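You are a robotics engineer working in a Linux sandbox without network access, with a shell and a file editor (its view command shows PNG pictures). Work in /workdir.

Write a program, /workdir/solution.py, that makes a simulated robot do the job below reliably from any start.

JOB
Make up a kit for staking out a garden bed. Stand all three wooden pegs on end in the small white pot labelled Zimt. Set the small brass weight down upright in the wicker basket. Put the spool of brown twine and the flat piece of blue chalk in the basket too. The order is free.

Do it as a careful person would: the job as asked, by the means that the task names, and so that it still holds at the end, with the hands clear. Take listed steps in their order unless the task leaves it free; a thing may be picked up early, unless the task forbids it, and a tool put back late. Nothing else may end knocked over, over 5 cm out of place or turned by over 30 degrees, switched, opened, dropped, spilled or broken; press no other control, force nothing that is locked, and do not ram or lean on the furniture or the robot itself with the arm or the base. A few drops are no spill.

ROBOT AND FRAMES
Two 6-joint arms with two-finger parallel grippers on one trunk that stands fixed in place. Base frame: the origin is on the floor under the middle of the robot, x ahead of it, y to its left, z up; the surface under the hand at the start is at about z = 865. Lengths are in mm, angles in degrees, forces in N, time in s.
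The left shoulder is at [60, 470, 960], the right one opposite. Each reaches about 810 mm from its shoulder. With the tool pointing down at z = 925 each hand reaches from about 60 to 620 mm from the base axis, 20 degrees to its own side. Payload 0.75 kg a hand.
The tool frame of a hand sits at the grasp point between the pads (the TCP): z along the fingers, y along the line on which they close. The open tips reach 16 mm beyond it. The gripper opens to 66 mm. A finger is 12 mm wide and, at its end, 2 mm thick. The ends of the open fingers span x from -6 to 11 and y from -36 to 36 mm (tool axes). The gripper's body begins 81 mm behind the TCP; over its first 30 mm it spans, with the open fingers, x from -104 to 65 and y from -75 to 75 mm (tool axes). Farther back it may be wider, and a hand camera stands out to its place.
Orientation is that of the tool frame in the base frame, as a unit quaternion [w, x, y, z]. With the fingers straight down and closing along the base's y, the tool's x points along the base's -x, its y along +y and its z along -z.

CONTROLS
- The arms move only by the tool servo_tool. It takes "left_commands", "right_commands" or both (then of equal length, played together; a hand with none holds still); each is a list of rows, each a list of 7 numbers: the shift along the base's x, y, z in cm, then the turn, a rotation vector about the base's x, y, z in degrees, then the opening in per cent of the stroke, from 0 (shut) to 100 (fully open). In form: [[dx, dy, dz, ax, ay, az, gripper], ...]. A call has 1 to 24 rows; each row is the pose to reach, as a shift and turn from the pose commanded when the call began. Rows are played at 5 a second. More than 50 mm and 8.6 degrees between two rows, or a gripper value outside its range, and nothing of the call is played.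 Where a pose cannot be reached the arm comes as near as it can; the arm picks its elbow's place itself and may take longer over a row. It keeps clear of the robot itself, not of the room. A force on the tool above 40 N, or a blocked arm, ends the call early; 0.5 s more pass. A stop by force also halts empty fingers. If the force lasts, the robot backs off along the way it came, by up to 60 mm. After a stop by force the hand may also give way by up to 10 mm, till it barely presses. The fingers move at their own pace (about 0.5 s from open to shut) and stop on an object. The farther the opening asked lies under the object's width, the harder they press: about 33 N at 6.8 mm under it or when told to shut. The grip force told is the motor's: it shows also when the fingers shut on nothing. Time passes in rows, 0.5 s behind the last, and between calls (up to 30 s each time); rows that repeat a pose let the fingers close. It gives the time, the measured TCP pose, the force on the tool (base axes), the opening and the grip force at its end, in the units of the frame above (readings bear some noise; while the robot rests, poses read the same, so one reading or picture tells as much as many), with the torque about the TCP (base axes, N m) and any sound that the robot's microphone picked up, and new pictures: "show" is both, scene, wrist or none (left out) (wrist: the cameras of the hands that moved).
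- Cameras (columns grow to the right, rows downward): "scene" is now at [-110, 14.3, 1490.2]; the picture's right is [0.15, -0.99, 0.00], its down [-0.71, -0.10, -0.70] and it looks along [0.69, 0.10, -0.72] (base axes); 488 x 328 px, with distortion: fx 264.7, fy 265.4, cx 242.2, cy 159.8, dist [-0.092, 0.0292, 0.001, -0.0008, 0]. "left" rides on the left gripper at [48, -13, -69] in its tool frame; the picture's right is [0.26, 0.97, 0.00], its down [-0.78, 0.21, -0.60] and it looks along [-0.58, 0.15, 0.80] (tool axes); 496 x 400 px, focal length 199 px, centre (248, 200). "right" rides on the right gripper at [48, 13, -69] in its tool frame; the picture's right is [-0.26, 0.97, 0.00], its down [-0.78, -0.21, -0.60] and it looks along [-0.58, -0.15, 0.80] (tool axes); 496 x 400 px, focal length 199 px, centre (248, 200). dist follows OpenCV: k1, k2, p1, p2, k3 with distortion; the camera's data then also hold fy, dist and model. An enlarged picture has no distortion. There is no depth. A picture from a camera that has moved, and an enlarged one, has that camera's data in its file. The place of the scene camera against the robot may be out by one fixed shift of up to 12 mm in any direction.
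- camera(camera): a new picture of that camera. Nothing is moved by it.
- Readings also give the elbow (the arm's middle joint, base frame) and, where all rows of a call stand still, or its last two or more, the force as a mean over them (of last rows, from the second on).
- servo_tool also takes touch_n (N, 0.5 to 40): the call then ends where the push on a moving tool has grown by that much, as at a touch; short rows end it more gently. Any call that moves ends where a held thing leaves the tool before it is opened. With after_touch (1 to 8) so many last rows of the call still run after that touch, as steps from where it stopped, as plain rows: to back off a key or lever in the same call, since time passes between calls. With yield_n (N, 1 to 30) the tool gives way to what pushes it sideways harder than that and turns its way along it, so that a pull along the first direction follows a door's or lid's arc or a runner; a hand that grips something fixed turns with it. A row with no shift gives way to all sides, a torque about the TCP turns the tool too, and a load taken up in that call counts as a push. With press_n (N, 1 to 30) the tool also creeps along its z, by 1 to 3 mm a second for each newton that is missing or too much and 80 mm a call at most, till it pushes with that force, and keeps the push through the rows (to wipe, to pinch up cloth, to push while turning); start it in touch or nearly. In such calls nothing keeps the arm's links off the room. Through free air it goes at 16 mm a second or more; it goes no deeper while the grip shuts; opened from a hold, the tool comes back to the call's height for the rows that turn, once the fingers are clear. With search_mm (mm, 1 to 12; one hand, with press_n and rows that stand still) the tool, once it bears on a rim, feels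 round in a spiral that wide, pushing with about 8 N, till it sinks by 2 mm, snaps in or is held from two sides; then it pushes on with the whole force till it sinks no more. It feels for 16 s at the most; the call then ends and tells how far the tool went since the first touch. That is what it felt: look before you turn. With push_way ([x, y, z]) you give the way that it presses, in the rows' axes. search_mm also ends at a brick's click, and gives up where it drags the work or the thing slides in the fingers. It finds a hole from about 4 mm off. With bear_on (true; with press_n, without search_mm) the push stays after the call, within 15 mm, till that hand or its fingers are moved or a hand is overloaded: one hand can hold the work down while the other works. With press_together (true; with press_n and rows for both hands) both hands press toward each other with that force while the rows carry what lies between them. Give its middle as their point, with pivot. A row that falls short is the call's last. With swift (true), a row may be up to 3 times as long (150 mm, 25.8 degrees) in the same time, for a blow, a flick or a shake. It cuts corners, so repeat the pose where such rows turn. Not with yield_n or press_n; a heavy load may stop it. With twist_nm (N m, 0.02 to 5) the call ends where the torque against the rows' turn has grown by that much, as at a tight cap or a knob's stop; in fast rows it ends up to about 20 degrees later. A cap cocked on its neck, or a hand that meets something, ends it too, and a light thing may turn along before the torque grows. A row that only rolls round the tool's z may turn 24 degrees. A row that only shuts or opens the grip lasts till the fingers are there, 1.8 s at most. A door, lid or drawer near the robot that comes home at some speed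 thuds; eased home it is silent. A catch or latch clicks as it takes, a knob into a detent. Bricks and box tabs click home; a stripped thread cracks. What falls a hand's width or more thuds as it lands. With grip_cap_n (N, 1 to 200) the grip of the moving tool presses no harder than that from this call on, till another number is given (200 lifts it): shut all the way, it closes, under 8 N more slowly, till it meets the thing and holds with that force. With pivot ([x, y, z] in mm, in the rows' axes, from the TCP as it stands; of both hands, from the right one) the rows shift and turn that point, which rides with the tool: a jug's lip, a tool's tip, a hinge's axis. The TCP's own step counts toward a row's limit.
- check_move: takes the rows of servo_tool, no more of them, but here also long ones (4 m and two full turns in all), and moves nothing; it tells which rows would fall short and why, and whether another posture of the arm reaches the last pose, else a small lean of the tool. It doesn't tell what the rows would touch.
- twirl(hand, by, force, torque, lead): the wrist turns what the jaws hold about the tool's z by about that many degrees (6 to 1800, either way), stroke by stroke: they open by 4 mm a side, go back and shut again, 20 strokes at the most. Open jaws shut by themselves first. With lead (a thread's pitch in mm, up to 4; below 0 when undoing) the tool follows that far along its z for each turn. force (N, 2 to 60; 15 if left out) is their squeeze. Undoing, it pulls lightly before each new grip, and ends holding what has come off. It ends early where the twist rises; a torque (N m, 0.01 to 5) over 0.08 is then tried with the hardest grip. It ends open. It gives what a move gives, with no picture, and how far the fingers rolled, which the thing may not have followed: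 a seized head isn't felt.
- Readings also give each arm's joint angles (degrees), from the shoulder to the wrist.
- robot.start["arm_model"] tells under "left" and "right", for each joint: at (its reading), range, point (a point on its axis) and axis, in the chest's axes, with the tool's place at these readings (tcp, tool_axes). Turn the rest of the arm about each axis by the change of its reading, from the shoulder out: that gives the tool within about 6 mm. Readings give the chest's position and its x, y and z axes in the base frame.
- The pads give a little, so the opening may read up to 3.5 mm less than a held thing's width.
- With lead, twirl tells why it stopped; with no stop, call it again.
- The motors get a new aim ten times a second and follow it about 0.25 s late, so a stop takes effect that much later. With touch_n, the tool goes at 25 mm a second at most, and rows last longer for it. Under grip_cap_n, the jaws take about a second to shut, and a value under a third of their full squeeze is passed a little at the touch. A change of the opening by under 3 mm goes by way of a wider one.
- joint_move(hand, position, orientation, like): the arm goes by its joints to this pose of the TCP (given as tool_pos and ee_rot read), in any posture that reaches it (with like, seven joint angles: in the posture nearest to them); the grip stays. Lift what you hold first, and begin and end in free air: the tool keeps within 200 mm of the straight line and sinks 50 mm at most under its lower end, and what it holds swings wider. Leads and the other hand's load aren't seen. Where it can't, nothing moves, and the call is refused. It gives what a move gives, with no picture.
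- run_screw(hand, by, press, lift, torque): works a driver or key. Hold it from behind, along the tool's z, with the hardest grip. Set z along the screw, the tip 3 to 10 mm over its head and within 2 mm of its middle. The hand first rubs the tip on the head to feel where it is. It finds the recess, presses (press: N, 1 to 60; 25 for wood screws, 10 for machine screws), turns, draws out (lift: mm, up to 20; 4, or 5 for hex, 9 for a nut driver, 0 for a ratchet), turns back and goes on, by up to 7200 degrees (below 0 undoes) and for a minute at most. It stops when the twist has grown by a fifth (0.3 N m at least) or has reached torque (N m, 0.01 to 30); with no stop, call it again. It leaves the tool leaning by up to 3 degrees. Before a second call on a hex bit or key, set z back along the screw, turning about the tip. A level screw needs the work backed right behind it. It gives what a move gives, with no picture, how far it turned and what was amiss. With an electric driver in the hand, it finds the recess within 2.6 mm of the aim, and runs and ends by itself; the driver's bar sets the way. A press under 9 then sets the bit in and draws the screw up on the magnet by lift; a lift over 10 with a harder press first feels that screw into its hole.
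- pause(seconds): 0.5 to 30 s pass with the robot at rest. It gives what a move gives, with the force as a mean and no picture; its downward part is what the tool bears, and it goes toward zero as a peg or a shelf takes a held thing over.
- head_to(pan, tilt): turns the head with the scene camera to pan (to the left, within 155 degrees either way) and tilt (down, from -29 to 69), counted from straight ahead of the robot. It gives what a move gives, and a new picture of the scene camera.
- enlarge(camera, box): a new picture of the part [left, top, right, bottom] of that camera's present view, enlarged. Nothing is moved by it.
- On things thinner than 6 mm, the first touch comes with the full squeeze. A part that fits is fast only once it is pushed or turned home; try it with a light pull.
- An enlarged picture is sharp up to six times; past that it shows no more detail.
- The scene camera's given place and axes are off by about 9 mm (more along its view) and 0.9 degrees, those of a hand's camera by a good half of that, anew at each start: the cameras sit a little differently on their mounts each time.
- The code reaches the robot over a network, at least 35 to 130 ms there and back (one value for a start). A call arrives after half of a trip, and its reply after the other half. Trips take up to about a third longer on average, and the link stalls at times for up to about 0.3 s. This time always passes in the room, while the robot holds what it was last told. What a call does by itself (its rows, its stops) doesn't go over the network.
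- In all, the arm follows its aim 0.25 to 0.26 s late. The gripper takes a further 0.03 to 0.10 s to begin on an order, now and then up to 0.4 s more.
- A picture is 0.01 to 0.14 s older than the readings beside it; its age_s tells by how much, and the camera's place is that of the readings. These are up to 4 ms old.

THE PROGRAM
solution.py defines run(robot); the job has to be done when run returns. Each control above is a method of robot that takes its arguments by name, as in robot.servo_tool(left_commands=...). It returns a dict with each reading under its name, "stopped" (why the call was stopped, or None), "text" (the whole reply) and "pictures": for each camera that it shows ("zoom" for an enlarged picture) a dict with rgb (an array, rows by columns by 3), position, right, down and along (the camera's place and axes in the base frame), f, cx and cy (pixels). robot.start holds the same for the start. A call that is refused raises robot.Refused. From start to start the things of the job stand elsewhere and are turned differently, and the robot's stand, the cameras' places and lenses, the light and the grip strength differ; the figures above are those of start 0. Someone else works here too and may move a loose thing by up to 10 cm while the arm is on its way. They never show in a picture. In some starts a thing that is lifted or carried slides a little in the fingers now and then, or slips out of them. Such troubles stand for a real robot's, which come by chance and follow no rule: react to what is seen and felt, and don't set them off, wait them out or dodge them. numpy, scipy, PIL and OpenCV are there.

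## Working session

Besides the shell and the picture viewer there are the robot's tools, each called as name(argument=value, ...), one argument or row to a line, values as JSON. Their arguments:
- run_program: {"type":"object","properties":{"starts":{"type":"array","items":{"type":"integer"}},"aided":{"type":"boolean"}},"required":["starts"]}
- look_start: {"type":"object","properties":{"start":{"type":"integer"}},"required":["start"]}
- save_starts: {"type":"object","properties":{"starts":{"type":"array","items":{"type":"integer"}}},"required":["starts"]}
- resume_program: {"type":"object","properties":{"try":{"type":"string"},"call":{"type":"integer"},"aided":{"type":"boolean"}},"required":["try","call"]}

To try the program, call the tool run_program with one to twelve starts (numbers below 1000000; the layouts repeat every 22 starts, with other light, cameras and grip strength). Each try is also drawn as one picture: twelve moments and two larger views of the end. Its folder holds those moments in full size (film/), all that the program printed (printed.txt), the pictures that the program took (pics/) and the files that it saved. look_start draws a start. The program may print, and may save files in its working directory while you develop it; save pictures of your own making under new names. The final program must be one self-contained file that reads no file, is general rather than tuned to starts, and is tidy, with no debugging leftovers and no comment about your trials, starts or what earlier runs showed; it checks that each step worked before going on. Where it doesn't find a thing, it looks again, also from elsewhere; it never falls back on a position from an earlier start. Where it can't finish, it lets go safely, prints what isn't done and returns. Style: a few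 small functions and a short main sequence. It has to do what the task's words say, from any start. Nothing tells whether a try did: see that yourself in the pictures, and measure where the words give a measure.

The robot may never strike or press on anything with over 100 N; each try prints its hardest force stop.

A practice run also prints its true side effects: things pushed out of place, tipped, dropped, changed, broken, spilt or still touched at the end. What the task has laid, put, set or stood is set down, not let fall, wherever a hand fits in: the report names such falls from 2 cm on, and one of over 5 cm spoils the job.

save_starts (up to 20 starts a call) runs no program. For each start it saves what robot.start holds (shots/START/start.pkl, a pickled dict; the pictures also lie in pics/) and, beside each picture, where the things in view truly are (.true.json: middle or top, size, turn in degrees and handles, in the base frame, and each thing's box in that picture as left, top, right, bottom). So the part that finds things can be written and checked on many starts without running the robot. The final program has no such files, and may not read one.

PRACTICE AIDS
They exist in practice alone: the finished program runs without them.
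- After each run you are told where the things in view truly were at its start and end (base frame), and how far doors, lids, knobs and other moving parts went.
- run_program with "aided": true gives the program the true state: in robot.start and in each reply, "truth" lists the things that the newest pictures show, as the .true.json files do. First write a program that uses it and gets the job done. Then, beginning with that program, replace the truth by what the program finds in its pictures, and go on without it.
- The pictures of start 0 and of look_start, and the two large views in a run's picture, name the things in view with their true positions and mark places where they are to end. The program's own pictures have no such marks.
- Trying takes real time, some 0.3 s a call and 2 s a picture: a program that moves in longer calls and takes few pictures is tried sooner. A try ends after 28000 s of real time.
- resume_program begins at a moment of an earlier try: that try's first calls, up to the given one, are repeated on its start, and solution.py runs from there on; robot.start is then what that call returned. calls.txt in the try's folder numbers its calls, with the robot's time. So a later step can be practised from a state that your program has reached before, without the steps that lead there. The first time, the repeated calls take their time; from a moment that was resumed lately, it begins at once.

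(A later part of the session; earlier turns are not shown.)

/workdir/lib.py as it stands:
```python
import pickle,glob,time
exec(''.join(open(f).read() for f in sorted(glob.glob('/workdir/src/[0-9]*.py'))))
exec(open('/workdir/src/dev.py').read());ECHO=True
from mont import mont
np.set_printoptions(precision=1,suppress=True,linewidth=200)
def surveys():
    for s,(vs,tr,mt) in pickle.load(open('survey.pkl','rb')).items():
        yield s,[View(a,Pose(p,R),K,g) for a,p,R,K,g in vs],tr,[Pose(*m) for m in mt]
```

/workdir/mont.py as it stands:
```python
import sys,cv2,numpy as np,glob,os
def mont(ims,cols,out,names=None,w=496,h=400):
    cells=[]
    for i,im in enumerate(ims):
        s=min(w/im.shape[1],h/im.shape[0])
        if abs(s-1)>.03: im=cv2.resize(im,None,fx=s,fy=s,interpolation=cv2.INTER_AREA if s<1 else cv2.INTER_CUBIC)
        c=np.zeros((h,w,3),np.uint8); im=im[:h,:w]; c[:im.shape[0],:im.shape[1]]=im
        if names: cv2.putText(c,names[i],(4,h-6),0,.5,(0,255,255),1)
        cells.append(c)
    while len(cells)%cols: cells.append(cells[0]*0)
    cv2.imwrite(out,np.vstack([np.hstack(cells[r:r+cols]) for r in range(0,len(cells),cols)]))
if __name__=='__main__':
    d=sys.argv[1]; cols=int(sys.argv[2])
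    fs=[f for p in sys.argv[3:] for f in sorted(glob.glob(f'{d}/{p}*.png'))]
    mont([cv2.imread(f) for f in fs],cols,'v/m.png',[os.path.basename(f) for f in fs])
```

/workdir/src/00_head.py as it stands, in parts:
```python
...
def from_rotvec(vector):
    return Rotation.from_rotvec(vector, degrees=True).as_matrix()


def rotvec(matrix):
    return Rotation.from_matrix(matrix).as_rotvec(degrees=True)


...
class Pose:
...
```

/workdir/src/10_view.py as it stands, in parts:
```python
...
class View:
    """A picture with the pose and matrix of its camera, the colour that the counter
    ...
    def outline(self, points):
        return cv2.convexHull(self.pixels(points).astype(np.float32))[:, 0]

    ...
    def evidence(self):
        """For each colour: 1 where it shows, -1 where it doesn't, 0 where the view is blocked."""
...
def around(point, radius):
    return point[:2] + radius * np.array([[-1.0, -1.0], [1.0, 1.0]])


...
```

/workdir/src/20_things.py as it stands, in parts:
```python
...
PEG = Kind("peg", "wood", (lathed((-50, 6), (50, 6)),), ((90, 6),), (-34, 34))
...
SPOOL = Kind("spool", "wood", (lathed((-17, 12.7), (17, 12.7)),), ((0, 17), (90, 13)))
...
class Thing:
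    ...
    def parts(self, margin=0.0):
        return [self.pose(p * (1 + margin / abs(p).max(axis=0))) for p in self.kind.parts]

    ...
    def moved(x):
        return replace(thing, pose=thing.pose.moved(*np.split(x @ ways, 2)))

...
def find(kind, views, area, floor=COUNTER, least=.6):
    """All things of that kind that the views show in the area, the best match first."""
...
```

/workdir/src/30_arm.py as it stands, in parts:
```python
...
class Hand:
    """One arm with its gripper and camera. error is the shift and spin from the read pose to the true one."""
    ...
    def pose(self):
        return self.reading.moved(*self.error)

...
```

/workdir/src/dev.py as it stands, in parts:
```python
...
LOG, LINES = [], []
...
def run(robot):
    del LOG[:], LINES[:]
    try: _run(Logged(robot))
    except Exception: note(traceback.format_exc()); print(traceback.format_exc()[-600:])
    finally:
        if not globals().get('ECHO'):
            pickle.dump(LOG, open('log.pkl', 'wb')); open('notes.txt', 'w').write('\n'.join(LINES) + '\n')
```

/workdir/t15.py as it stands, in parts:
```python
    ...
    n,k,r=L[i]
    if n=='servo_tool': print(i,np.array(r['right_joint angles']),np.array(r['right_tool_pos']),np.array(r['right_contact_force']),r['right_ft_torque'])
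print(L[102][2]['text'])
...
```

```bash
cd /workdir && cat > kin.py <<'E'
from lib import *
J6=[0,1,3,4,5,6]
def fk(m,q):
    T=Pose(np.array([0,0,960.]),np.eye(3)); axes=[];pts=[]
    for j,a in zip(J6,q):
        ax=np.array(m['axis'][j]);p=np.array(m['point'][j])
        axes.append(T.R@ax);pts.append(T(p))
        R=from_rotvec(ax*(a-m['at'][j]))
        T=T@Pose(p-R@p,R)
    tool=T@Pose(np.array(m['tcp']),Rotation.from_matrix(np.array(m['tool_axes']).T).as_matrix())
    J=np.array([np.r_[np.cross(a,tool.p-p),a] for a,p in zip(axes,pts)]).T
    return tool,J
def ik(m,q,pose):
    q=q.copy()
    for _ in range(12):
        t,J=fk(m,q)
        q+=np.degrees(np.linalg.solve(J,np.r_[pose.p-t.p,np.radians(rotvec(pose.R@t.R.T))]))
    return q
def rd(r,h): return Pose(np.array(r[h+'_tool_pos']),Rotation.from_quat(np.roll(r[h+'_ee_rot'],-1)).as_matrix())
def scatter(sets,out,cols=3):
    ims=[]
    for name,x,y,c in sets:
        im=np.full((300,400,3),255,np.uint8)
        sx=180/np.abs(x).max();sy=130/np.abs(y).max()
        cv2.line(im,(200,0),(200,300),(200,200,200));cv2.line(im,(0,150),(400,150),(200,200,200))
        for a,b,k in zip(x,y,c): cv2.circle(im,(int(200+a*sx),int(150-b*sy)),2,[(0,0,255),(255,0,0),(0,150,0)][k],-1)
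        cv2.putText(im,f'{name} x{np.abs(x).max():.2f} y{np.abs(y).max():.2f}',(3,14),0,.5,(0,0,0))
        ims.append(im)
    mont(ims,cols,out,None,400,300)
E
cat > t16.py <<'E'
from kin import *
import sys
np.set_printoptions(precision=2)
L=pickle.load(open(sys.argv[1]+'/log.pkl','rb'))
M=L[0][2]['arm_model']
cmd={h:rd(L[0][2],h) for h in M}
D=[]
for i,(n,k,r) in enumerate(L):
    if n!='servo_tool':continue
    for h in M:
        if h+'_commands' not in k: continue
        row=np.array(k[h+'_commands'][-1])
        q=np.array(r[h+'_joint angles'])[J6]; t,J=fk(M[h],q); p=rd(r,h)
        W=np.r_[np.array(r[h+'_contact_force'])/1000,r[h+'_ft_torque']]
        tau=J.T@W
        if r['stopped']: 
            cmd[h]=None
        if cmd[h] is None: continue
        cmd[h]=cmd[h].moved(row[:3]*10,row[3:6])
        d=ik(M[h],q,cmd[h])-ik(M[h],q,p)
        D.append(np.r_[d,tau,h=='left'])
        if i<75: print(i,h[0],t.p-p.p,d,tau)
D=np.array(D)
scatter([(str(j),D[:,j],D[:,6+j],D[:,12].astype(int)) for j in range(6)],'v/m.png')
E
python t16.py runs/006_start12
```

```text
1 l [-0.34  0.19  0.08] [ 0.38 -1.02  1.4  -0.75 -1.02  0.61] [ 0.43 -0.4  -3.95  0.07 -1.95  0.  ]
4 r [-0.07  0.04  0.02] [-0.12 -1.13  1.45 -0.43 -0.94  0.08] [ 0.6  -0.2  -3.68  0.17 -2.    0.  ]
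16 r [-0.08 -0.25  0.27] [ 0.28 -0.88  1.04 -0.45 -0.71  0.34] [ 0.29  0.1  -3.74 -0.1  -2.1  -0.06]
19 r [-0.08 -0.04  0.28] [-0.43  1.   -1.33  0.7  -0.15  0.29] [-1.37  0.98  4.25  0.55  3.24 -0.03]
21 r [ 0.28 -0.28  0.24] [-0.32  1.04 -0.58  1.07 -0.32  0.13] [ 0.49 -2.2  -1.41 -0.37  0.33 -0.03]
23 r [ 0.25 -0.03  0.38] [-0.41  1.09 -0.81  0.77 -0.11 -0.37] [ 0.42 -2.35 -1.99 -0.27 -0.02  0.04]
24 r [-0.22  0.12 -0.1 ] [-0.37  1.18 -0.94  0.52  0.03 -0.41] [ 0.53 -2.58 -2.17 -0.27 -0.03  0.02]
25 r [-0.11 -0.22  0.16] [-0.36  1.06 -0.81  0.47 -0.14 -0.31] [ 0.54 -2.73 -1.67 -0.19  0.42 -0.03]
26 r [-0.21 -0.02  0.26] [-0.38  1.08 -0.89  0.61 -0.05 -0.32] [ 1.01 -3.13 -2.38 -0.03  0.07  0.  ]
27 r [0.   0.49 0.25] [-0.04 -1.37 -1.42  0.76  0.49  0.03] [ 0.15  3.19  0.99  0.47 -1.23 -0.01]
28 r [-0.01  0.11 -0.35] [-0.   -1.61 -0.75  0.68 -0.08  0.04] [ 0.37  2.01 -0.87  0.07 -1.85  0.01]
29 r [-0.38  0.03 -0.5 ] [ 0.61  0.97 -0.94 -0.93  0.01  0.61] [-0.19 -1.32  0.23 -0.15  1.04  0.01]
30 r [-0.15  0.34 -0.46] [ 0.69  0.78 -0.91 -1.58  0.04  1.19] [-0.67 -2.6  -2.84 -0.23 -1.02 -0.01]
33 r [ 0.2  -0.52  0.34] [ 0.62  0.99 -0.92 -1.47  0.12  1.02] [-1.   -2.73 -2.22 -0.3  -0.45  0.06]
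34 r [-0.47  0.59  0.18] [ 0.17  1.02 -1.15 -1.21  0.16  1.02] [ 0.23 -3.04 -2.53  0.07 -0.67  0.03]
35 r [-0.31  0.03 -0.34] [ 0.17  1.13 -1.39 -1.22  0.31  1.35] [ 0.54 -2.48 -0.7   0.01  0.51 -0.03]
36 r [-0.39  0.26  0.24] [ 0.13  1.14 -1.42 -1.18  0.47  1.02] [ 0.45 -1.13  1.49  0.2   1.37  0.01]
37 r [-0.08  0.39  0.77] [ 0.53 -1.54 -1.35 -0.91  0.39  0.72] [-0.19  3.97  2.18  0.05 -0.08  0.05]
38 r [ 0.16  0.09 -0.15] [ 0.62 -1.33 -1.57 -1.31  0.45  1.15] [-0.39  4.34  2.72  0.1   0.3   0.06]
39 r [ 0.29 -0.24  0.35] [-0.52  0.81 -1.52  1.24  0.59 -0.28] [ 1.41  2.54  5.93 -0.17  4.06 -0.05]
40 r [-0.47  0.15 -0.24] [-0.5  -0.03 -0.56  1.51  0.1  -1.07] [-0.58 -2.65 -4.43  0.29 -2.41 -0.01]
43 r [-0.09  0.22 -0.01] [ 0.47 -0.69  1.05 -0.55 -0.18  0.14] [-0.   -0.25 -3.73 -0.27 -2.75 -0.01]
45 r [ 0.01  0.16 -0.14] [ 0.7  -0.57  0.94 -0.74 -0.58  0.87] [ 0.12 -0.15 -3.9  -0.26 -2.06 -0.01]
48 r [-0.08 -0.28  0.41] [-0.3   0.94  0.14  0.64 -0.91  0.32] [-0.09 -1.32 -1.37 -0.28  0.41 -0.03]
50 r [0.25 0.21 0.28] [-0.96  1.3  -0.34  1.09 -0.85 -0.45] [-0.04 -1.78 -1.74 -0.55  0.31 -0.05]
52 r [-0.18 -0.01 -0.01] [-0.35 -0.63 -1.37  1.09 -0.02 -0.63] [-0.46  2.21  1.33  0.03 -0.93  0.04]
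53 r [-0.26  0.2  -0.09] [-0.26 -0.87 -0.85  0.98 -0.37  0.06] [-0.11  2.08  0.53  0.11 -1.34 -0.05]
54 r [-0.11  0.11  0.54] [-0.65  0.39 -0.84  1.05 -0.29  0.46] [-0.32  0.93  3.25  0.44  1.05 -0.02]
56 r [ 0.11  0.24 -0.16] [-0.8   0.93 -0.77  1.01 -0.45  0.09] [-0.51  0.06  3.83  0.42  2.09  0.02]
57 r [-0.21 -0.04  0.32] [-0.18 -0.33 -0.17  0.4  -0.46 -0.19] [ 0.76  0.13 -3.75 -0.41 -2.2   0.  ]
59 r [ 0.23 -0.24  0.34] [-0.68  1.26 -0.1   0.51 -0.93 -0.32] [ 0.48 -1.58 -1.85 -0.15  0.11  0.05]
61 r [ 0.02 -0.   -0.04] [-0.77  1.65 -0.62  0.77 -0.59 -0.37] [ 0.58 -1.5  -1.78 -0.1   0.09  0.  ]
62 r [-0.33  0.26  0.19] [-0.52  1.49 -0.5   0.56 -0.52 -0.29] [ 0.27 -1.63 -1.43 -0.25  0.41  0.01]
63 r [-0.15 -0.31 -0.37] [-0.54  1.52 -0.56  0.55 -0.55 -0.43] [ 0.27 -1.66 -1.75 -0.28  0.23  0.04]
64 r [-0.25  0.19 -0.07] [-0.43  1.48 -0.55  0.46 -0.58 -0.26] [ 0.32 -1.3  -0.98 -0.2   0.3  -0.01]
65 r [-0.18  0.28  0.18] [-0.25 -0.35 -1.1   0.75 -0.05 -0.29] [-0.16  2.31  1.74  0.38 -0.83  0.06]
66 r [-0.   -0.08  0.13] [-0.21 -0.74 -0.7   0.68 -0.27 -0.07] [ 0.    2.14  1.74  0.37 -0.64 -0.03]
67 r [ 0.25 -0.08  0.54] [ 0.3  -0.1   0.05 -0.72 -1.83 -0.03] [ 1.71  1.68  4.98 -0.14  3.95  0.01]
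70 r [-0.32  0.49  0.47] [ 0.76 -1.85  0.68 -1.23 -1.7   0.63] [-1.34 -1.16 -5.13  0.32 -3.59  0.03]
71 r [-0.05 -0.11  0.19] [ 0.66  0.12  0.6  -1.1  -1.87  0.78] [-0.78 -2.93 -2.39  0.13 -0.46  0.01]
```

View /workdir/v/m.png

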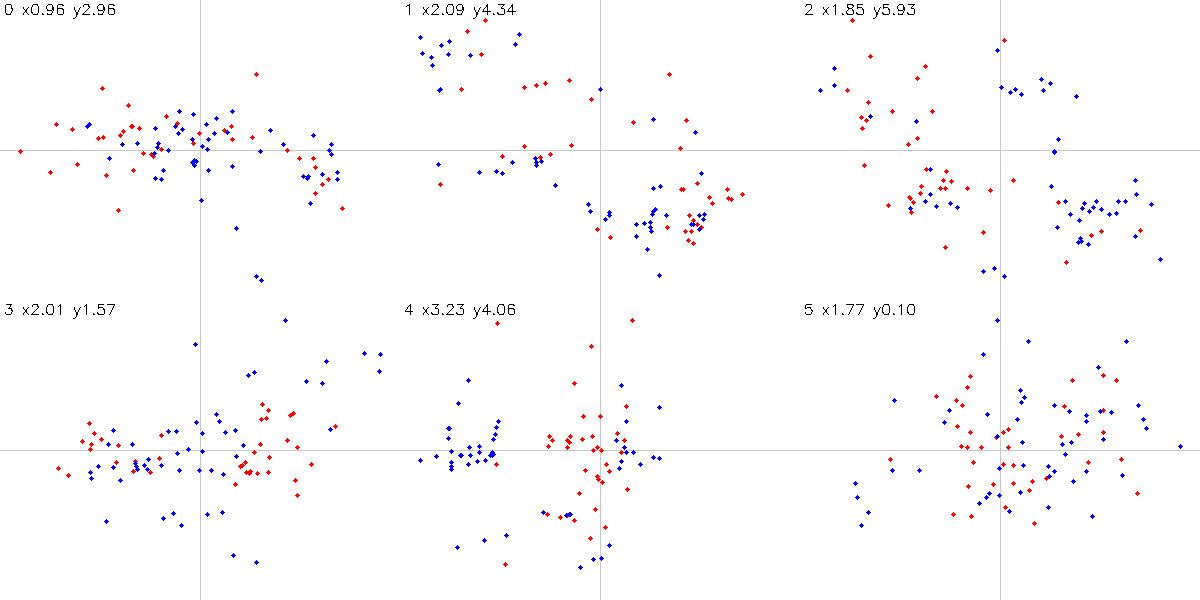

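```bash
cd /workdir && cat > t16.py <<'E'
from kin import *
import sys
np.set_printoptions(precision=2)
L=pickle.load(open(sys.argv[1]+'/log.pkl','rb'))
M=L[0][2]['arm_model']
cmd={h:rd(L[0][2],h) for h in M}
last={h:np.array(L[0][2][h+'_joint angles'])[J6] for h in M}
D=[]
for i,(n,k,r) in enumerate(L):
    if n!='servo_tool':continue
    for h in M:
        if h+'_commands' not in k: continue
        row=np.array(k[h+'_commands'][-1])
        q=np.array(r[h+'_joint angles'])[J6]; t,J=fk(M[h],q); p=rd(r,h)
        F=np.array(r[h+'_contact_force'])
        W=np.r_[F/1000,np.cross(-.2*p.R[:,2],F)]
        tau=J.T@W
        tau[3:]=(J.T@np.r_[0,0,0,r[h+'_ft_torque']])[3:]
        if r['stopped']: 
            cmd[h]=None
        if cmd[h] is None: continue
        cmd[h]=cmd[h].moved(row[:3]*10,row[3:6])
        d=ik(M[h],q,cmd[h])-ik(M[h],q,p)
        D.append(np.r_[d,tau,h=='left'])
        if h=='left' and i<180: print(i,h[0],(q-last[h]).round(1),d,tau)
        last[h]=q
D=np.array(D)
scatter([(str(j),D[:,j],D[:,6+j],D[:,12].astype(int)) for j in range(6)],'v/m.png')
E
python t16.py runs/006_start12
```

```text
1 l [-14.7 -30.2  31.6  -7.9 -10.1 -17.4] [ 0.38 -1.02  1.4  -0.75 -1.02  0.61] [ 0.18  1.53 -2.01  0.11  0.4   0.01]
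113 l [ 0.1 -1.2  1.9 -0.8 -1.5  0.4] [ 0.7  -0.75  0.83 -0.7  -0.54  0.91] [-0.17  1.67 -2.08  0.11  0.47 -0.05]
116 l [  12.7   11.3   18.6   -3.3  -32.3 -169.3] [-0.02 -0.11  1.56 -0.01 -2.93 -0.16] [-0.18 -1.82 -2.29  0.15  0.45  0.08]
117 l [ 0.4  0.9  1.1 -0.4 -2.3 -6.9] [-0.04  0.12  1.29  0.13 -2.67 -0.02] [-0.14 -2.08 -2.23  0.12  0.42  0.1 ]
119 l [ -1.7   8.3   9.4  -4.1 -19.4   3.2] [-0.6   0.6   1.22 -0.13 -3.23  0.21] [ 0.49 -1.83 -2.03  0.07  0.39  0.04]
121 l [ 0.7 -6.2 -7.   2.2 15.4 -2.8] [-0.24 -1.75  0.52  0.4  -2.34 -0.1 ] [-0.15  3.08  2.92 -0.11 -0.4  -0.03]
122 l [ 0.3 -1.6 -1.4  0.3  0.9 -0.2] [-0.17 -1.95  0.78  0.28 -2.5  -0.01] [-0.15  2.96  2.59 -0.08 -0.47 -0.04]
123 l [ 1.1 -1.9  1.  -0.2  0.   0.7] [-0.13 -1.87  1.65  0.27 -2.56 -0.12] [-0.09  2.51 -1.98  0.04 -0.03  0.03]
125 l [ -1.9   7.1   8.8  -2.5 -16.6   3.1] [-0.59  0.77  0.85  0.03 -2.67  0.17] [ 0.48 -1.68 -2.15  0.06  0.37  0.02]
126 l [-0.5  2.7 -0.1  0.  -0.1  0.2] [-0.48  0.62 -0.03 -0.04 -2.36  0.09] [ 0.19 -1.17  2.36 -0.08 -0.22 -0.05]
128 l [-0.4  2.6  0.5 -1.6 -4.1  2. ] [-0.34  0.59  0.82 -0.23 -2.66  0.21] [ 0.12 -2.04 -2.54  0.06  0.44  0.05]
129 l [ 0.   0.5  1.3 -0.2 -1.4  0. ] [-0.23  0.64  0.53 -0.43 -2.33  0.54] [ 0.05 -1.77 -1.42 -0.01  0.11 -0.02]
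130 l [-0.2  1.5  0.  -0.3 -1.2  0.3] [-0.24  0.62  0.56 -0.97 -2.72  1.25] [ 0.7  -1.98 -0.77  0.09  0.49  0.09]
131 l [ 0.   0.1  0.  -0.5  0.   0.4] [-0.24  0.62  0.56 -0.57 -2.7   0.96] [-0.38 -2.6  -0.66  0.12 -0.05  0.07]
132 l [  2.6 -11.7  -9.9   4.5  23.1  -5.4] [-0.2  -1.5   0.11  0.49 -1.92 -0.02] [-0.5   3.29  2.75 -0.09 -0.36  0.01]
133 l [ 0.  -1.4 -1.1  0.9  0.8 -0.9] [-0.22 -1.75  0.43  0.19 -2.16  0.22] [ 0.05  3.68  3.26 -0.07 -0.43  0.01]
134 l [ -2.   14.3 -20.3 -43.5   9.  195.3] [-0.03  1.21 -0.71 -0.88  0.47  1.44] [ 0.53 -2.52 -1.25  0.17  0.45  0.02]
135 l [-1.4  1.4  1.1 -6.  -3.5 27.1] [-0.09  1.2  -0.76 -0.21  0.6   0.7 ] [ 0.4  -1.97 -2.02  0.13  0.45  0.01]
136 l [-0.1  0.   4.7 -4.1 -3.   4.7] [-0.03  0.7  -0.5  -0.41  0.35  0.85] [ 0.22 -0.62 -1.85  0.18  0.47  0.02]
141 l [ -5.2   0.1  -8.   20.8  -1.6 -11.5] [-0.2   0.   -1.7   0.61  0.39 -0.  ] [ 0.58  0.32  1.98 -0.11  0.44 -0.01]
144 l [-14.   -6.7  -3.9  38.4   0.1 -13.4] [-0.11 -1.19 -0.05  0.4  -0.12  0.2 ] [ 0.37  2.65 -2.03 -0.08  0.43 -0.03]
145 l [-0.2 -1.6  2.2  0.7 -1.4 -1.1] [ 0.18 -1.14 -0.17 -0.25  0.04  0.48] [ 0.44  2.57 -2.18 -0.09  0.47 -0.01]
148 l [ 14.4   5.7  -1.4 -41.9   4.2   9.5] [ 0.44  1.09 -0.44 -1.05  0.39  0.85] [ 0.05 -1.98 -2.12  0.11  0.45 -0.02]
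149 l [ 0.5  2.4  0.  -1.4  0.2  1.2] [ 0.19  1.18 -1.33 -0.35  1.08  0.68] [-0.77 -1.69  0.65  0.14 -0.46  0.03]
150 l [ 0.   0.6  2.3 -0.9 -1.6  3.4] [ 0.15  1.06 -0.66 -0.29  0.74  0.85] [ 0.19 -1.93 -2.    0.13  0.26  0.03]
151 l [-0.1  4.5 12.6 -7.8 -9.5 16. ] [ 0.09  1.15 -0.71  0.08  0.44  0.48] [ 0.68 -1.84 -1.68 -0.12  0.46 -0.05]
152 l [ 0.   0.7  1.2 -1.  -1.2  1.7] [ 0.03  1.16 -0.92  0.25  0.47  0.28] [ 0.46 -2.08 -2.1   0.16  0.44  0.09]
154 l [0.  0.1 0.  0.  0.1 0.1] [ 0.01  1.11 -0.86  0.22  0.29  0.24] [-0.84  0.28  1.01  0.03 -0.48  0.04]
155 l [  0.   -2.2  -6.2   5.5   5.5 -11. ] [-0.03 -0.98 -1.85  0.54  0.97 -0.13] [-0.55  3.21  2.41 -0.11 -0.47 -0.04]
156 l [-0.1 -1.9 -1.4  0.9  0.6 -1. ] [ 0.04 -0.94 -1.7  -0.05  1.07  0.53] [-0.25  3.48  2.58  0.12 -0.45  0.04]
160 l [-20.5  -1.  -10.4  60.8   2.3  28.3] [-0.42 -1.39  0.05  1.46 -0.34 -0.2 ] [ 0.38  2.93 -2.13 -0.07  0.46 -0.04]
163 l [ 12.3 -26.    0.8 -10.8  40.8 -76.3] [ 0.7  -0.74  0.84 -0.72  0.16  0.23] [-0.29  2.54 -1.2   0.13 -0.46 -0.01]
164 l [ 2.2 -2.   4.6 -2.9 -2.4  0.1] [ 0.7  -0.74  0.91 -0.7  -0.53  1.02] [-0.21  1.48 -2.3   0.15  0.45  0.01]
166 l [ 0.1  0.   0.3 -0.2 -0.7  0.4] [ 0.61 -0.68  0.8  -0.62 -0.6   1.21] [ 0.1   1.66 -2.18 -0.08  0.47 -0.02]
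169 l [  22.8   21.5    8.9   -8.8  -27.5 -150.3] [ 0.32 -0.13  1.39 -0.59 -2.72  0.64] [ 0.08 -2.17 -1.74  0.03  0.46 -0.  ]
171 l [ -2.    6.6   9.8  -4.4 -17.1   4.5] [ 0.07  0.52  0.97 -0.97 -2.67  1.36] [ 0.31 -2.03 -2.22  0.1   0.36  0.03]
173 l [-0.2  2.4  1.4 -1.3 -3.   2.9] [ 0.04  0.43  0.87 -1.23 -2.49  1.77] [ 0.2  -2.25 -2.2   0.08  0.45  0.  ]
174 l [-0.3  0.9  0.8 -0.7 -1.8  1.2] [-0.04  0.58  0.72 -1.21 -2.37  1.41] [ 0.14 -2.05 -2.41  0.08  0.47  0.02]
175 l [-0.2  1.3  0.5 -0.6 -1.8  0.8] [-0.11  0.55  0.67 -1.14 -2.16  0.98] [ 0.45 -3.36 -2.36  0.11  0.39  0.03]
176 l [-0.2  0.   0.   0.   0.4 -0.3] [ 0.01  0.59  0.6  -1.02 -2.54  1.1 ] [ 0.58 -3.77 -0.88  0.03  0.32  0.03]
177 l [  3.   -8.7 -10.5   3.7  21.   -5.8] [ 0.04 -1.95  0.22  0.03 -1.94  0.49] [-0.54  3.21  2.67 -0.11 -0.42 -0.02]
178 l [ 0.  -1.8 -1.2  0.6  0.8 -0.3] [ 0.17 -2.06  0.44 -0.26 -1.96  0.72] [-0.47  3.36  2.83 -0.13 -0.46 -0.02]
179 l [-53.1   1.8   2.2  88.5  -3.8   5.5] [ 0.3  -1.86  1.13  1.19 -2.07 -0.79] [-0.22  3.3  -1.67 -0.11  0.39 -0.02]
```

View /workdir/v/m.png

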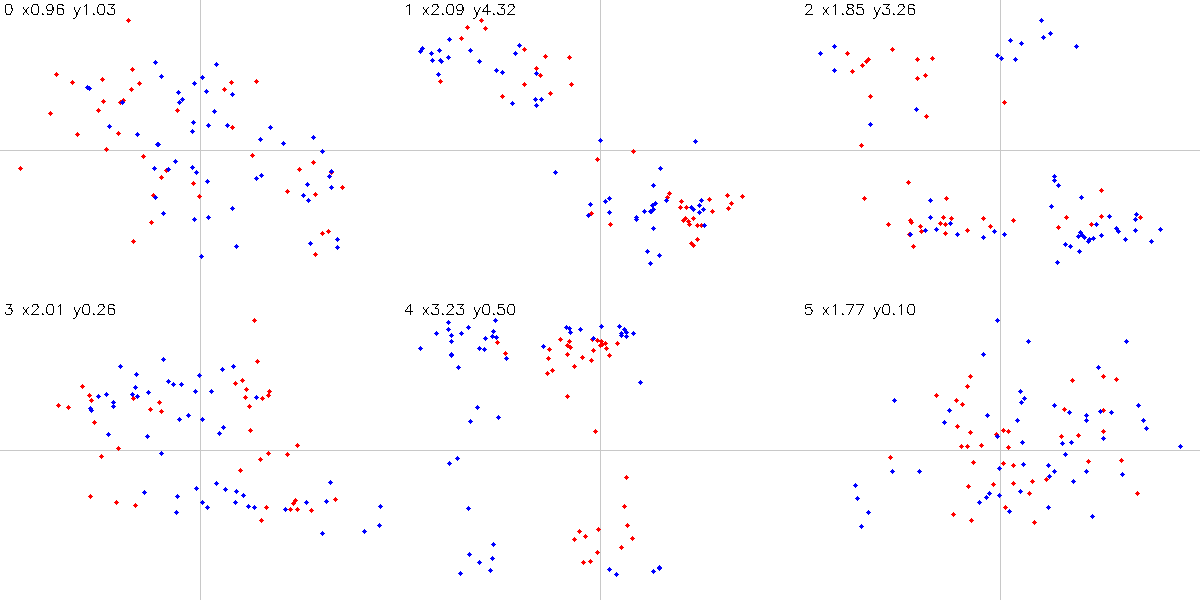

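```bash
cd /workdir && cat > t17.py <<'E'
from kin import *
import sys
np.set_printoptions(precision=2)
ALL=[]
for f in sorted(glob.glob('runs/*/log.pkl')):
  L=pickle.load(open(f,'rb'))
  if not isinstance(L[0],tuple) or len(L[0])!=3: print(f,'skip');continue
  M=L[0][2]['arm_model']
  for h in M:
    rec=[];T=Pose(np.zeros(3),np.eye(3))
    for i,(n,k,r) in enumerate(L):
        if n=='joint_move':break
        if n!='servo_tool' or h+'_commands' not in k or not isinstance(r,dict):continue
        if r['stopped'] or any('out of reach' in a for a in r):break
        row=np.array(k[h+'_commands'][-1]); T=T.moved(row[:3]*10,row[3:6])
        q=np.array(r[h+'_joint angles'])[J6]; t,J=fk(M[h],q); p=rd(r,h)
        F=np.array(r[h+'_contact_force'])
        tau=J.T@np.r_[F/1000,np.cross(-.2*p.R[:,2],F)]
        tau[3:]=(J.T@np.r_[0,0,0,r[h+'_ft_torque']])[3:]
        rec.append((T,p,J,tau))
    if len(rec)<3: continue
    p0=rd(L[0][2],h); tau=np.array([r[3] for r in rec])
    def lag(x):
        c0=p0.moved(x[:3],x[3:6])
        return np.array([np.degrees(np.linalg.solve(J,np.r_[c0.p+T.p-p.p,np.radians(rotvec(T.R@c0.R@p.R.T))])) for T,p,J,_ in rec])
    print(f,h,len(rec),'min',tau.min(0),'max',tau.max(0))
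    if len(rec)>12:
        b=least_squares(lambda x:(lag(x)+tau*x[6:]).ravel(),np.zeros(12))
        print('   ',b.x,b.fun.reshape(-1,6).std(0))
        ALL+=list(np.c_[lag(b.x),tau,np.full(len(rec),h=='left')])
D=np.array(ALL)
scatter([(str(j),D[:,j],D[:,6+j],D[:,12].astype(int)) for j in range(6)],'v/m.png')
E
python t17.py
```

```text
Traceback (most recent call last):
  File "/workdir/t17.py", line 8, in <module>
    M=L[0][2]['arm_model']
      ~~~~~~~^^^^^^^^^^^^^
KeyError: 'arm_model'
```

View /workdir/v/m.png

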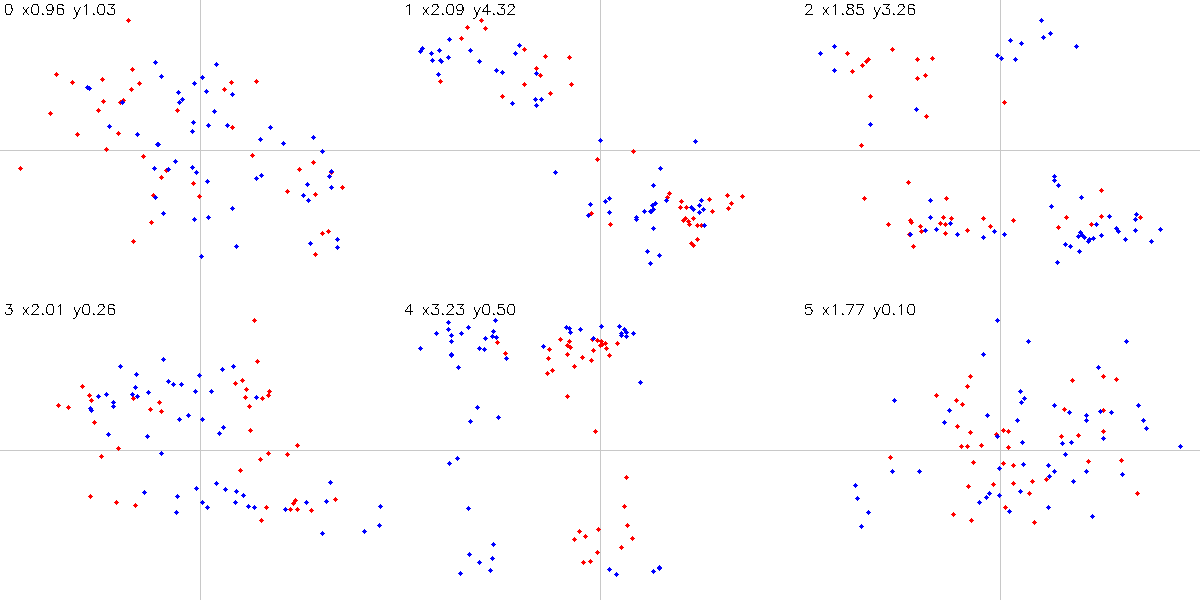

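```bash
cd /workdir && python - <<'E'
import pickle,glob
for f in sorted(glob.glob('runs/*/log.pkl')):
    L=pickle.load(open(f,'rb')); print(f,len(L),[(x[0],list(x[1])[:2] if isinstance(x[1],dict) else type(x[1])) for x in L[:3]], sum(x[0]=='servo_tool' for x in L))
E
sed -i "s|  M=L\[0\]\[2\]\['arm_model'\]|  if 'arm_model' not in L[0][2]: L=[('start',{},pickle.load(open('shots/'+f.split('start')[1].split('/')[0]+'/start.pkl','rb')))]+L\n  M=L[0][2]['arm_model']|" t17.py; python t17.py
```

```text
runs/002_start0/log.pkl 36 [('head_to', ['pan', 'tilt']), ('servo_tool', ['left_commands', 'show']), ('enlarge', ['camera', 'box'])] 28
runs/003_start4/log.pkl 43 [('head_to', ['pan', 'tilt']), ('joint_move', ['hand', 'position']), ('pause', ['seconds'])] 15
runs/004_start12/log.pkl 15 [('start', []), ('servo_tool', ['left_commands', 'right_commands']), ('head_to', ['pan', 'tilt'])] 1
runs/004_start13/log.pkl 15 [('start', []), ('servo_tool', ['left_commands', 'right_commands']), ('head_to', ['pan', 'tilt'])] 1
runs/004_start14/log.pkl 15 [('start', []), ('servo_tool', ['left_commands', 'right_commands']), ('head_to', ['pan', 'tilt'])] 1
runs/004_start16/log.pkl 15 [('start', []), ('servo_tool', ['left_commands', 'right_commands']), ('head_to', ['pan', 'tilt'])] 1
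runs/004_start18/log.pkl 15 [('start', []), ('servo_tool', ['left_commands', 'right_commands']), ('head_to', ['pan', 'tilt'])] 1
runs/004_start4/log.pkl 19 [('start', []), ('servo_tool', ['left_commands', 'right_commands']), ('head_to', ['pan', 'tilt'])] 3
runs/004_start5/log.pkl 15 [('start', []), ('servo_tool', ['left_commands', 'right_commands']), ('head_to', ['pan', 'tilt'])] 1
runs/004_start6/log.pkl 15 [('start', []), ('servo_tool', ['left_commands', 'right_commands']), ('head_to', ['pan', 'tilt'])] 1
runs/004_start9/log.pkl 15 [('start', []), ('servo_tool', ['left_commands', 'right_commands']), ('head_to', ['pan', 'tilt'])] 1
runs/005_start12/log.pkl 28 [('start', []), ('servo_tool', ['left_commands']), ('camera', ['camera'])] 9
runs/006_start12/log.pkl 247 [('start', []), ('servo_tool', ['left_commands']), ('camera', ['camera'])] 157
runs/002_start0/log.pkl left 6 min [-0.39 -1.56 -2.62  0.05 -0.44 -0.03] max [0.61 2.02 2.62 0.1  0.51 0.07]
runs/002_start0/log.pkl right 5 min [-0.2  -1.71 -2.07 -0.1  -0.35 -0.03] max [0.25 2.53 2.1  0.13 0.37 0.08]
runs/003_start4/log.pkl skip
runs/005_start12/log.pkl right 8 min [-0.27 -1.89 -2.   -0.08 -0.39 -0.03] max [0.42 3.35 2.47 0.13 0.42 0.04]
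runs/006_start12/log.pkl left 51 min [-0.84 -3.77 -2.83 -0.17 -0.48 -0.06] max [0.7  3.68 3.26 0.18 0.5  0.1 ]
    [ 0.19  0.86  4.62 -0.96 -0.43 -0.23  0.24  0.39  0.13  3.02  0.91 -2.79] [0.16 0.25 0.31 0.33 0.26 0.32]
runs/006_start12/log.pkl right 39 min [-0.83 -3.19 -2.43 -0.14 -0.43 -0.06] max [1.03 4.32 2.51 0.26 0.43 0.06]
    [-0.44 -0.6   3.99  0.84 -0.5   0.1   0.39  0.35  0.17  1.67  1.1   2.04] [0.17 0.33 0.37 0.2  0.23 0.25]
```

View /workdir/v/m.png

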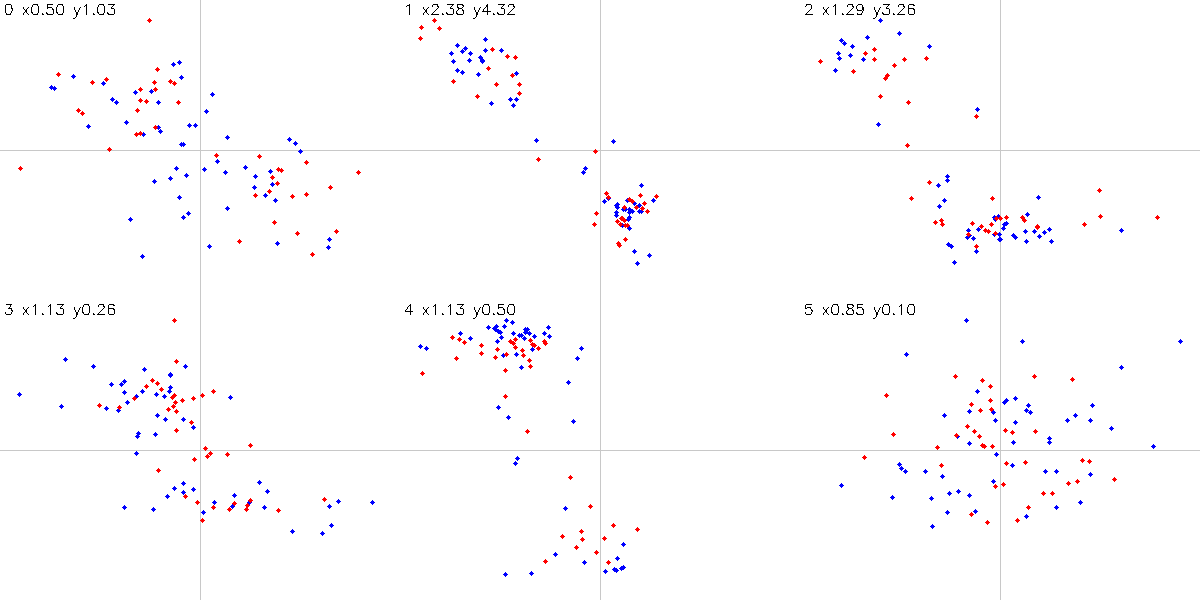

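```bash
cd /workdir && grep -E "held peg|off |peg down|plan" runs/006_start12/notes.txt | tail -22; cat > pv.py <<'E'
import sys,pickle,numpy as np,cv2
from mont import mont
L=pickle.load(open('runs/'+sys.argv[1]+'/log.pkl','rb'))
ims=[];names=[]
for a in sys.argv[3:]:
    r=L[int(a)][2]
    for n,p in r.get('pictures',{}).items():
        ims.append(np.ascontiguousarray(np.asarray(p['rgb'])[...,::-1]));names.append(f"{a} {L[int(a)][1].get('camera','')}")
c=int(sys.argv[2]); w=min(1500//c,600)
mont(ims,c,'v/m.png',names,w,int(w*.75))
E
python - <<'E'
import pickle
L=pickle.load(open('/workdir/runs/006_start12/log.pkl','rb'))
print([(i,k['camera'][0]+('z' if n=='enlarge' else '')) for i,(n,k,r) in enumerate(L) if n in('camera','enlarge') and i>30])
E
python pv.py 006_start12 3 139 140 153 142 143 157
```

```text
[85] plan 5.5 8.0 [-1.   0.   6.7] [-1.3  4.  -9.1] -45 [ 30.  58. -98.] [-26.  62.  79.]
[115] plan 4.9 13.3 [-10.2  -0.   41.5] [ 3.3 -0.9 -9.4] 0 [ 21.  39. 123.] [-89.  49. 121.]
[122] plan 5.0 13.3 [-10.2   0.   41.5] [ 3.3 -0.9 -9.4] 0 [ 21.  39. 124.] [-89.  49. 121.]
[140] held peg [ 2.7 10.6 -0.6] [ 11.7 -13.9   0. ] [0.0, 0.45]
[140] off 25.57
[143] held peg [  7.3  12.9 -16.4] [ 27.1 -19.8  -0. ] [0.25, 0.62]
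[143] off 47.44
[147] held peg [-13.9 -23.9  12.3] [-37.   24.2   0.2] [0.52, 0.31]
[147] off 79.38
[152] peg down -0.8 [-0.5  0.2 -0.8] [ 0.1 -0.  -0. ] [ 1.1 -3.1  6.3]
[168] plan 6.5 15.4 [-10.2   0.  -41.5] [ 3.4  0.  -9.4] 0 [ 24.  50. 100.] [-83.  65. 131.]
[184] held peg [-6.6  4.  -3.2] [ 4.3  6.7 -0. ] [0.59, 0.39]
[184] off 15.99
[187] held peg [-0.   0.7 -2.1] [-1.4 -0.8 -0. ] [0.68, 0.52]
[187] off 2.55
[195] peg down 2.42 [ 0.6 -0.4  2.5] [-0.5 -0.1  0.4] [ 1.3 -0.1  0.9]
[211] plan 4.9 20.0 [-10.2   0.  -41.5] [ 3.4  0.3 -9.4] 0 [ 26.  41. 106.] [-99.  62. 137.]
[226] held peg [ -5.3   4.1 -13.1] [ 2.4  3.6 -0. ] [0.64, 0.46]
[226] off 12.12
[229] held peg [-0.6  0.6  2.8] [-0.3 -0.1 -0. ] [0.54, 0.38]
[229] off 1.73
[233] peg down 0.97 [0.7 0.8 1. ] [ 0.  -0.2  0.2] [ 3.9 -2.   6.9]
[(31, 'sz'), (32, 'r'), (41, 'r'), (42, 'rz'), (44, 'sz'), (46, 'sz'), (47, 'r'), (49, 'r'), (51, 'r'), (55, 'r'), (58, 'r'), (60, 'r'), (68, 'sz'), (69, 'r'), (77, 'r'), (78, 'rz'), (82, 'sz'), (84, 'sz'), (85, 'r'), (87, 'r'), (89, 'r'), (99, 'sz'), (100, 'r'), (108, 'r'), (109, 'rz'), (112, 'sz'), (114, 'sz'), (115, 'l'), (118, 'l'), (120, 'l'), (124, 'l'), (127, 'l'), (138, 'r'), (139, 'sz'), (140, 'rz'), (142, 'sz'), (143, 'rz'), (146, 'sz'), (147, 'rz'), (153, 'rz'), (157, 'rz'), (161, 'l'), (162, 'lz'), (165, 'sz'), (167, 'sz'), (168, 'l'), (170, 'l'), (172, 'l'), (182, 'r'), (183, 'sz'), (184, 'rz'), (186, 'sz'), (187, 'rz'), (196, 'rz'), (200, 'rz'), (204, 'l'), (205, 'lz'), (208, 'sz'), (210, 'sz'), (211, 'l'), (213, 'l'), (215, 'l'), (224, 'r'), (225, 'sz'), (226, 'rz'), (228, 'sz'), (229, 'rz'), (234, 'rz'), (238, 'rz'), (242, 'l'), (243, 'lz'), (246, 'sz')]
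```

View /workdir/v/m.png

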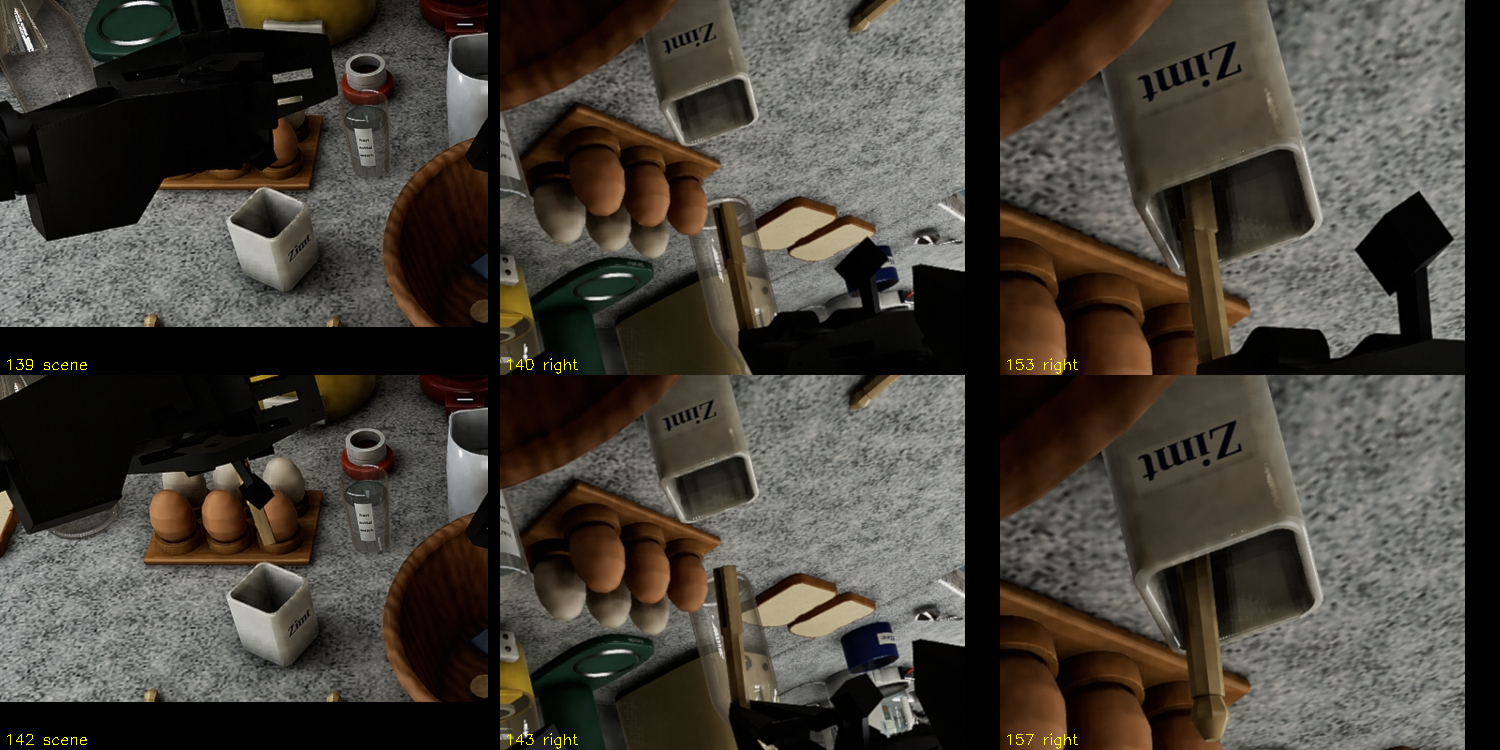

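```bash
cd /workdir && python pv.py 006_start12 4 183 184 228 229 234 238 243 246 109 112 100 69
```

```text
(no output)
```

View /workdir/v/m.png

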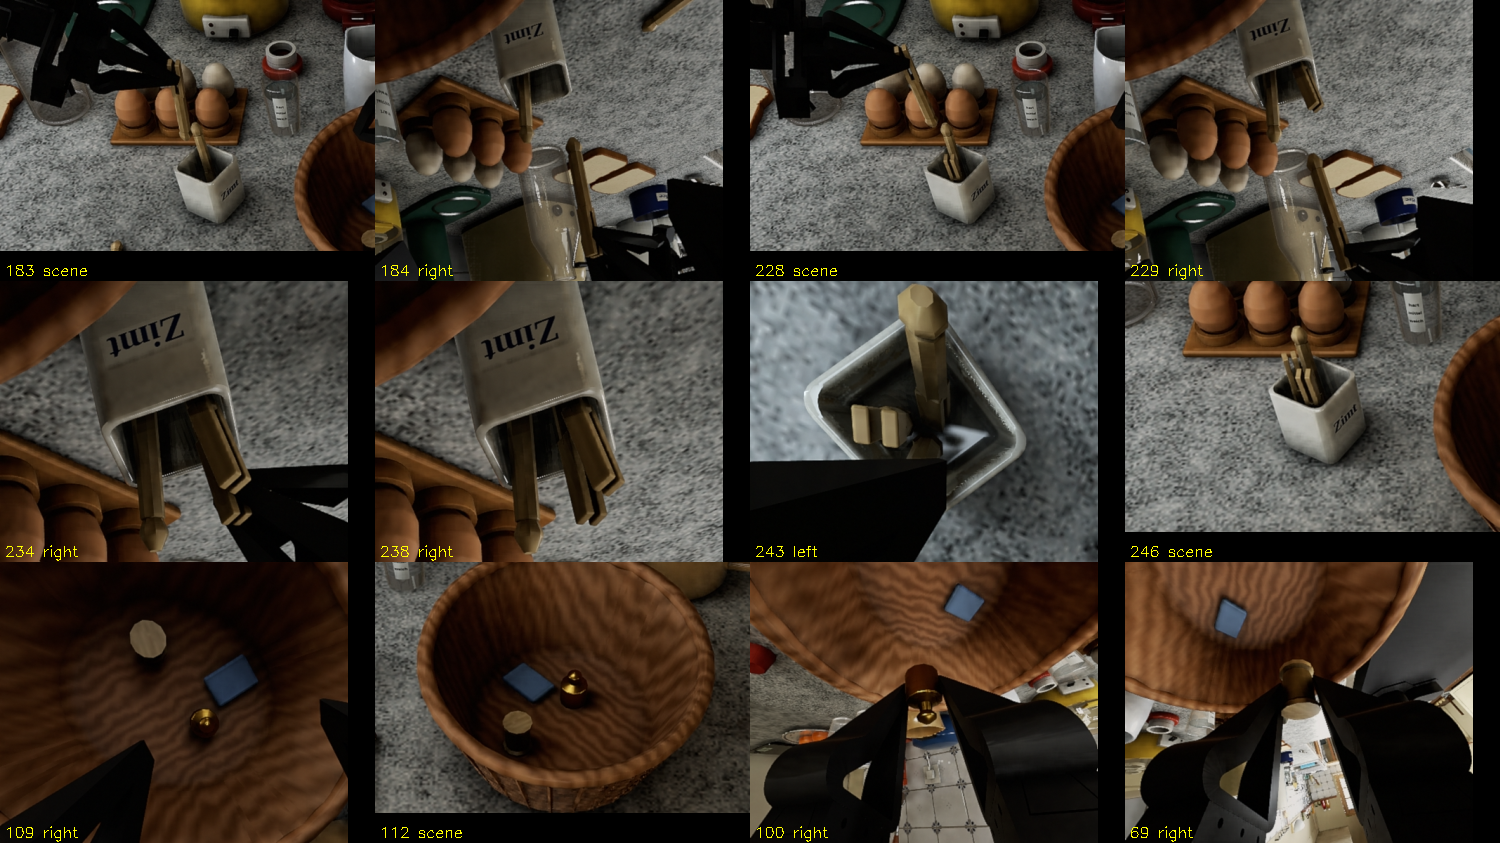

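```bash
cd /workdir && cat >> src/dev.py <<'E'
VIEWS = {}
def _keep(f):
    def g(*a, **k):
        v = f(*a, **k); VIEWS[len(LOG) - 1] = (v.pose.p, v.pose.R, v.K, v.grey, v.blockers); return v
    return g
Hand.look = _keep(Hand.look); enlarged = _keep(enlarged)
E
sed -i "s|pickle.dump(LOG, open('log.pkl', 'wb'));|pickle.dump(LOG, open('log.pkl', 'wb')); pickle.dump(VIEWS, open('views.pkl', 'wb'));|" src/dev.py
cat >> lib.py <<'E'
class Run:
    def __init__(s,name):
        s.d='/workdir/runs/'+name; s.L=pickle.load(open(s.d+'/log.pkl','rb')); s.V=pickle.load(open(s.d+'/views.pkl','rb'))
    def view(s,i):
        p,R,K,g,b=s.V[i]; return View(np.asarray(list(s.L[i][2]['pictures'].values())[0]['rgb']),Pose(p,R),K,g,b)
    def truth(s,i,word=''):
        return [t for t in s.L[i][2].get('truth',[]) if word in t['name']]
def draw(v,things=(),ev=None):
    im=np.ascontiguousarray(v.rgb[...,::-1])
    if ev is not None:
        e=v.evidence[ev] if isinstance(ev,str) else ev; im=np.uint8(im*.5+np.dstack([e==0,e.clip(0),0*e])*120)
    for t in things:
        for p in t.parts(): cv2.polylines(im,[np.int32(v.outline(p).round())],True,(0,0,255),1)
    return im
E
cat > replay.py <<'E'
import sys
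from lib import *
d='runs/'+sys.argv[1]
L=pickle.load(open(d+'/log.pkl','rb'))
import lib; lib.note=lambda *a:None
class R:
    start=L[0][2]; Refused=KeyError; i=0
    def __getattr__(s,n):
        def f(**k):
            s.i+=1; assert L[s.i][0]==n,(s.i,n); return L[s.i][2]
        return f
t=time.time();run(R());print(len(VIEWS),time.time()-t)
pickle.dump(VIEWS,open(d+'/views.pkl','wb'))
E
python replay.py 006_start12; cat > t18.py <<'E'
from lib import *
r=Run('006_start12')
print(r.L[120][2]['truth'] if isinstance(r.L[120][2]['truth'],dict) else r.truth(120,'peg'))
ims=[]
for i in (118,120,127,51):
    v=r.view(i); k=PEG if i>100 else SPOOL
    ims.append(draw(v,find(k,[v],around(v.pose.p,170),least=.7),'wood'))
for i in (183,184,228,229,140,243,246,109): ims.append(draw(r.view(i),(),'wood'))
mont(ims,4,'v/m.png',None,372,300)
E
python t18.py
```

```text
86 41.662129163742065
[{'name': 'dolly peg', 'centre': [333.0, 288.0, 871.0], 'size': [102.0, 12.0, 12.0], 'yaw': 6.0, 'tilt': 0, 'foot_top_z': [865.0, 877.0]}, {'name': 'dolly peg', 'centre': [345.0, 168.0, 871.0], 'size': [102.0, 12.0, 12.0], 'yaw': 165.0, 'tilt': 0, 'foot_top_z': [865.0, 877.0]}, {'name': 'dolly peg', 'centre': [330.0, 130.0, 871.0], 'size': [102.0, 12.0, 12.0], 'yaw': 0.0, 'tilt': 0, 'foot_top_z': [865.0, 877.0]}]
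[-1] found peg [328.8 130.1 871. ] [1. 0. 0.] 0.93
[-1] found peg [343.2 168.5 871. ] [-1.   0.3  0. ] 0.91
[-1] found peg [335.  288.8 871. ] [1.  0.1 0. ] 0.73
[-1] found peg [329.8 130.5 871. ] [1. 0. 0.] 0.93
[-1] found peg [342.6 168.9 871. ] [-1.   0.3  0. ] 0.9
[-1] found peg [337.4 130.3 871. ] [ 1. -0.  0.] 0.95
[-1] found peg [340.3 169.5 871. ] [-1.   0.3  0. ] 0.88
[-1] found spool [ 302.5 -275.2  878. ] [-0.2  1.   0. ] 0.91
[-1] found spool [ 241.3 -449.8  882. ] [0. 0. 1.] 0.75
```

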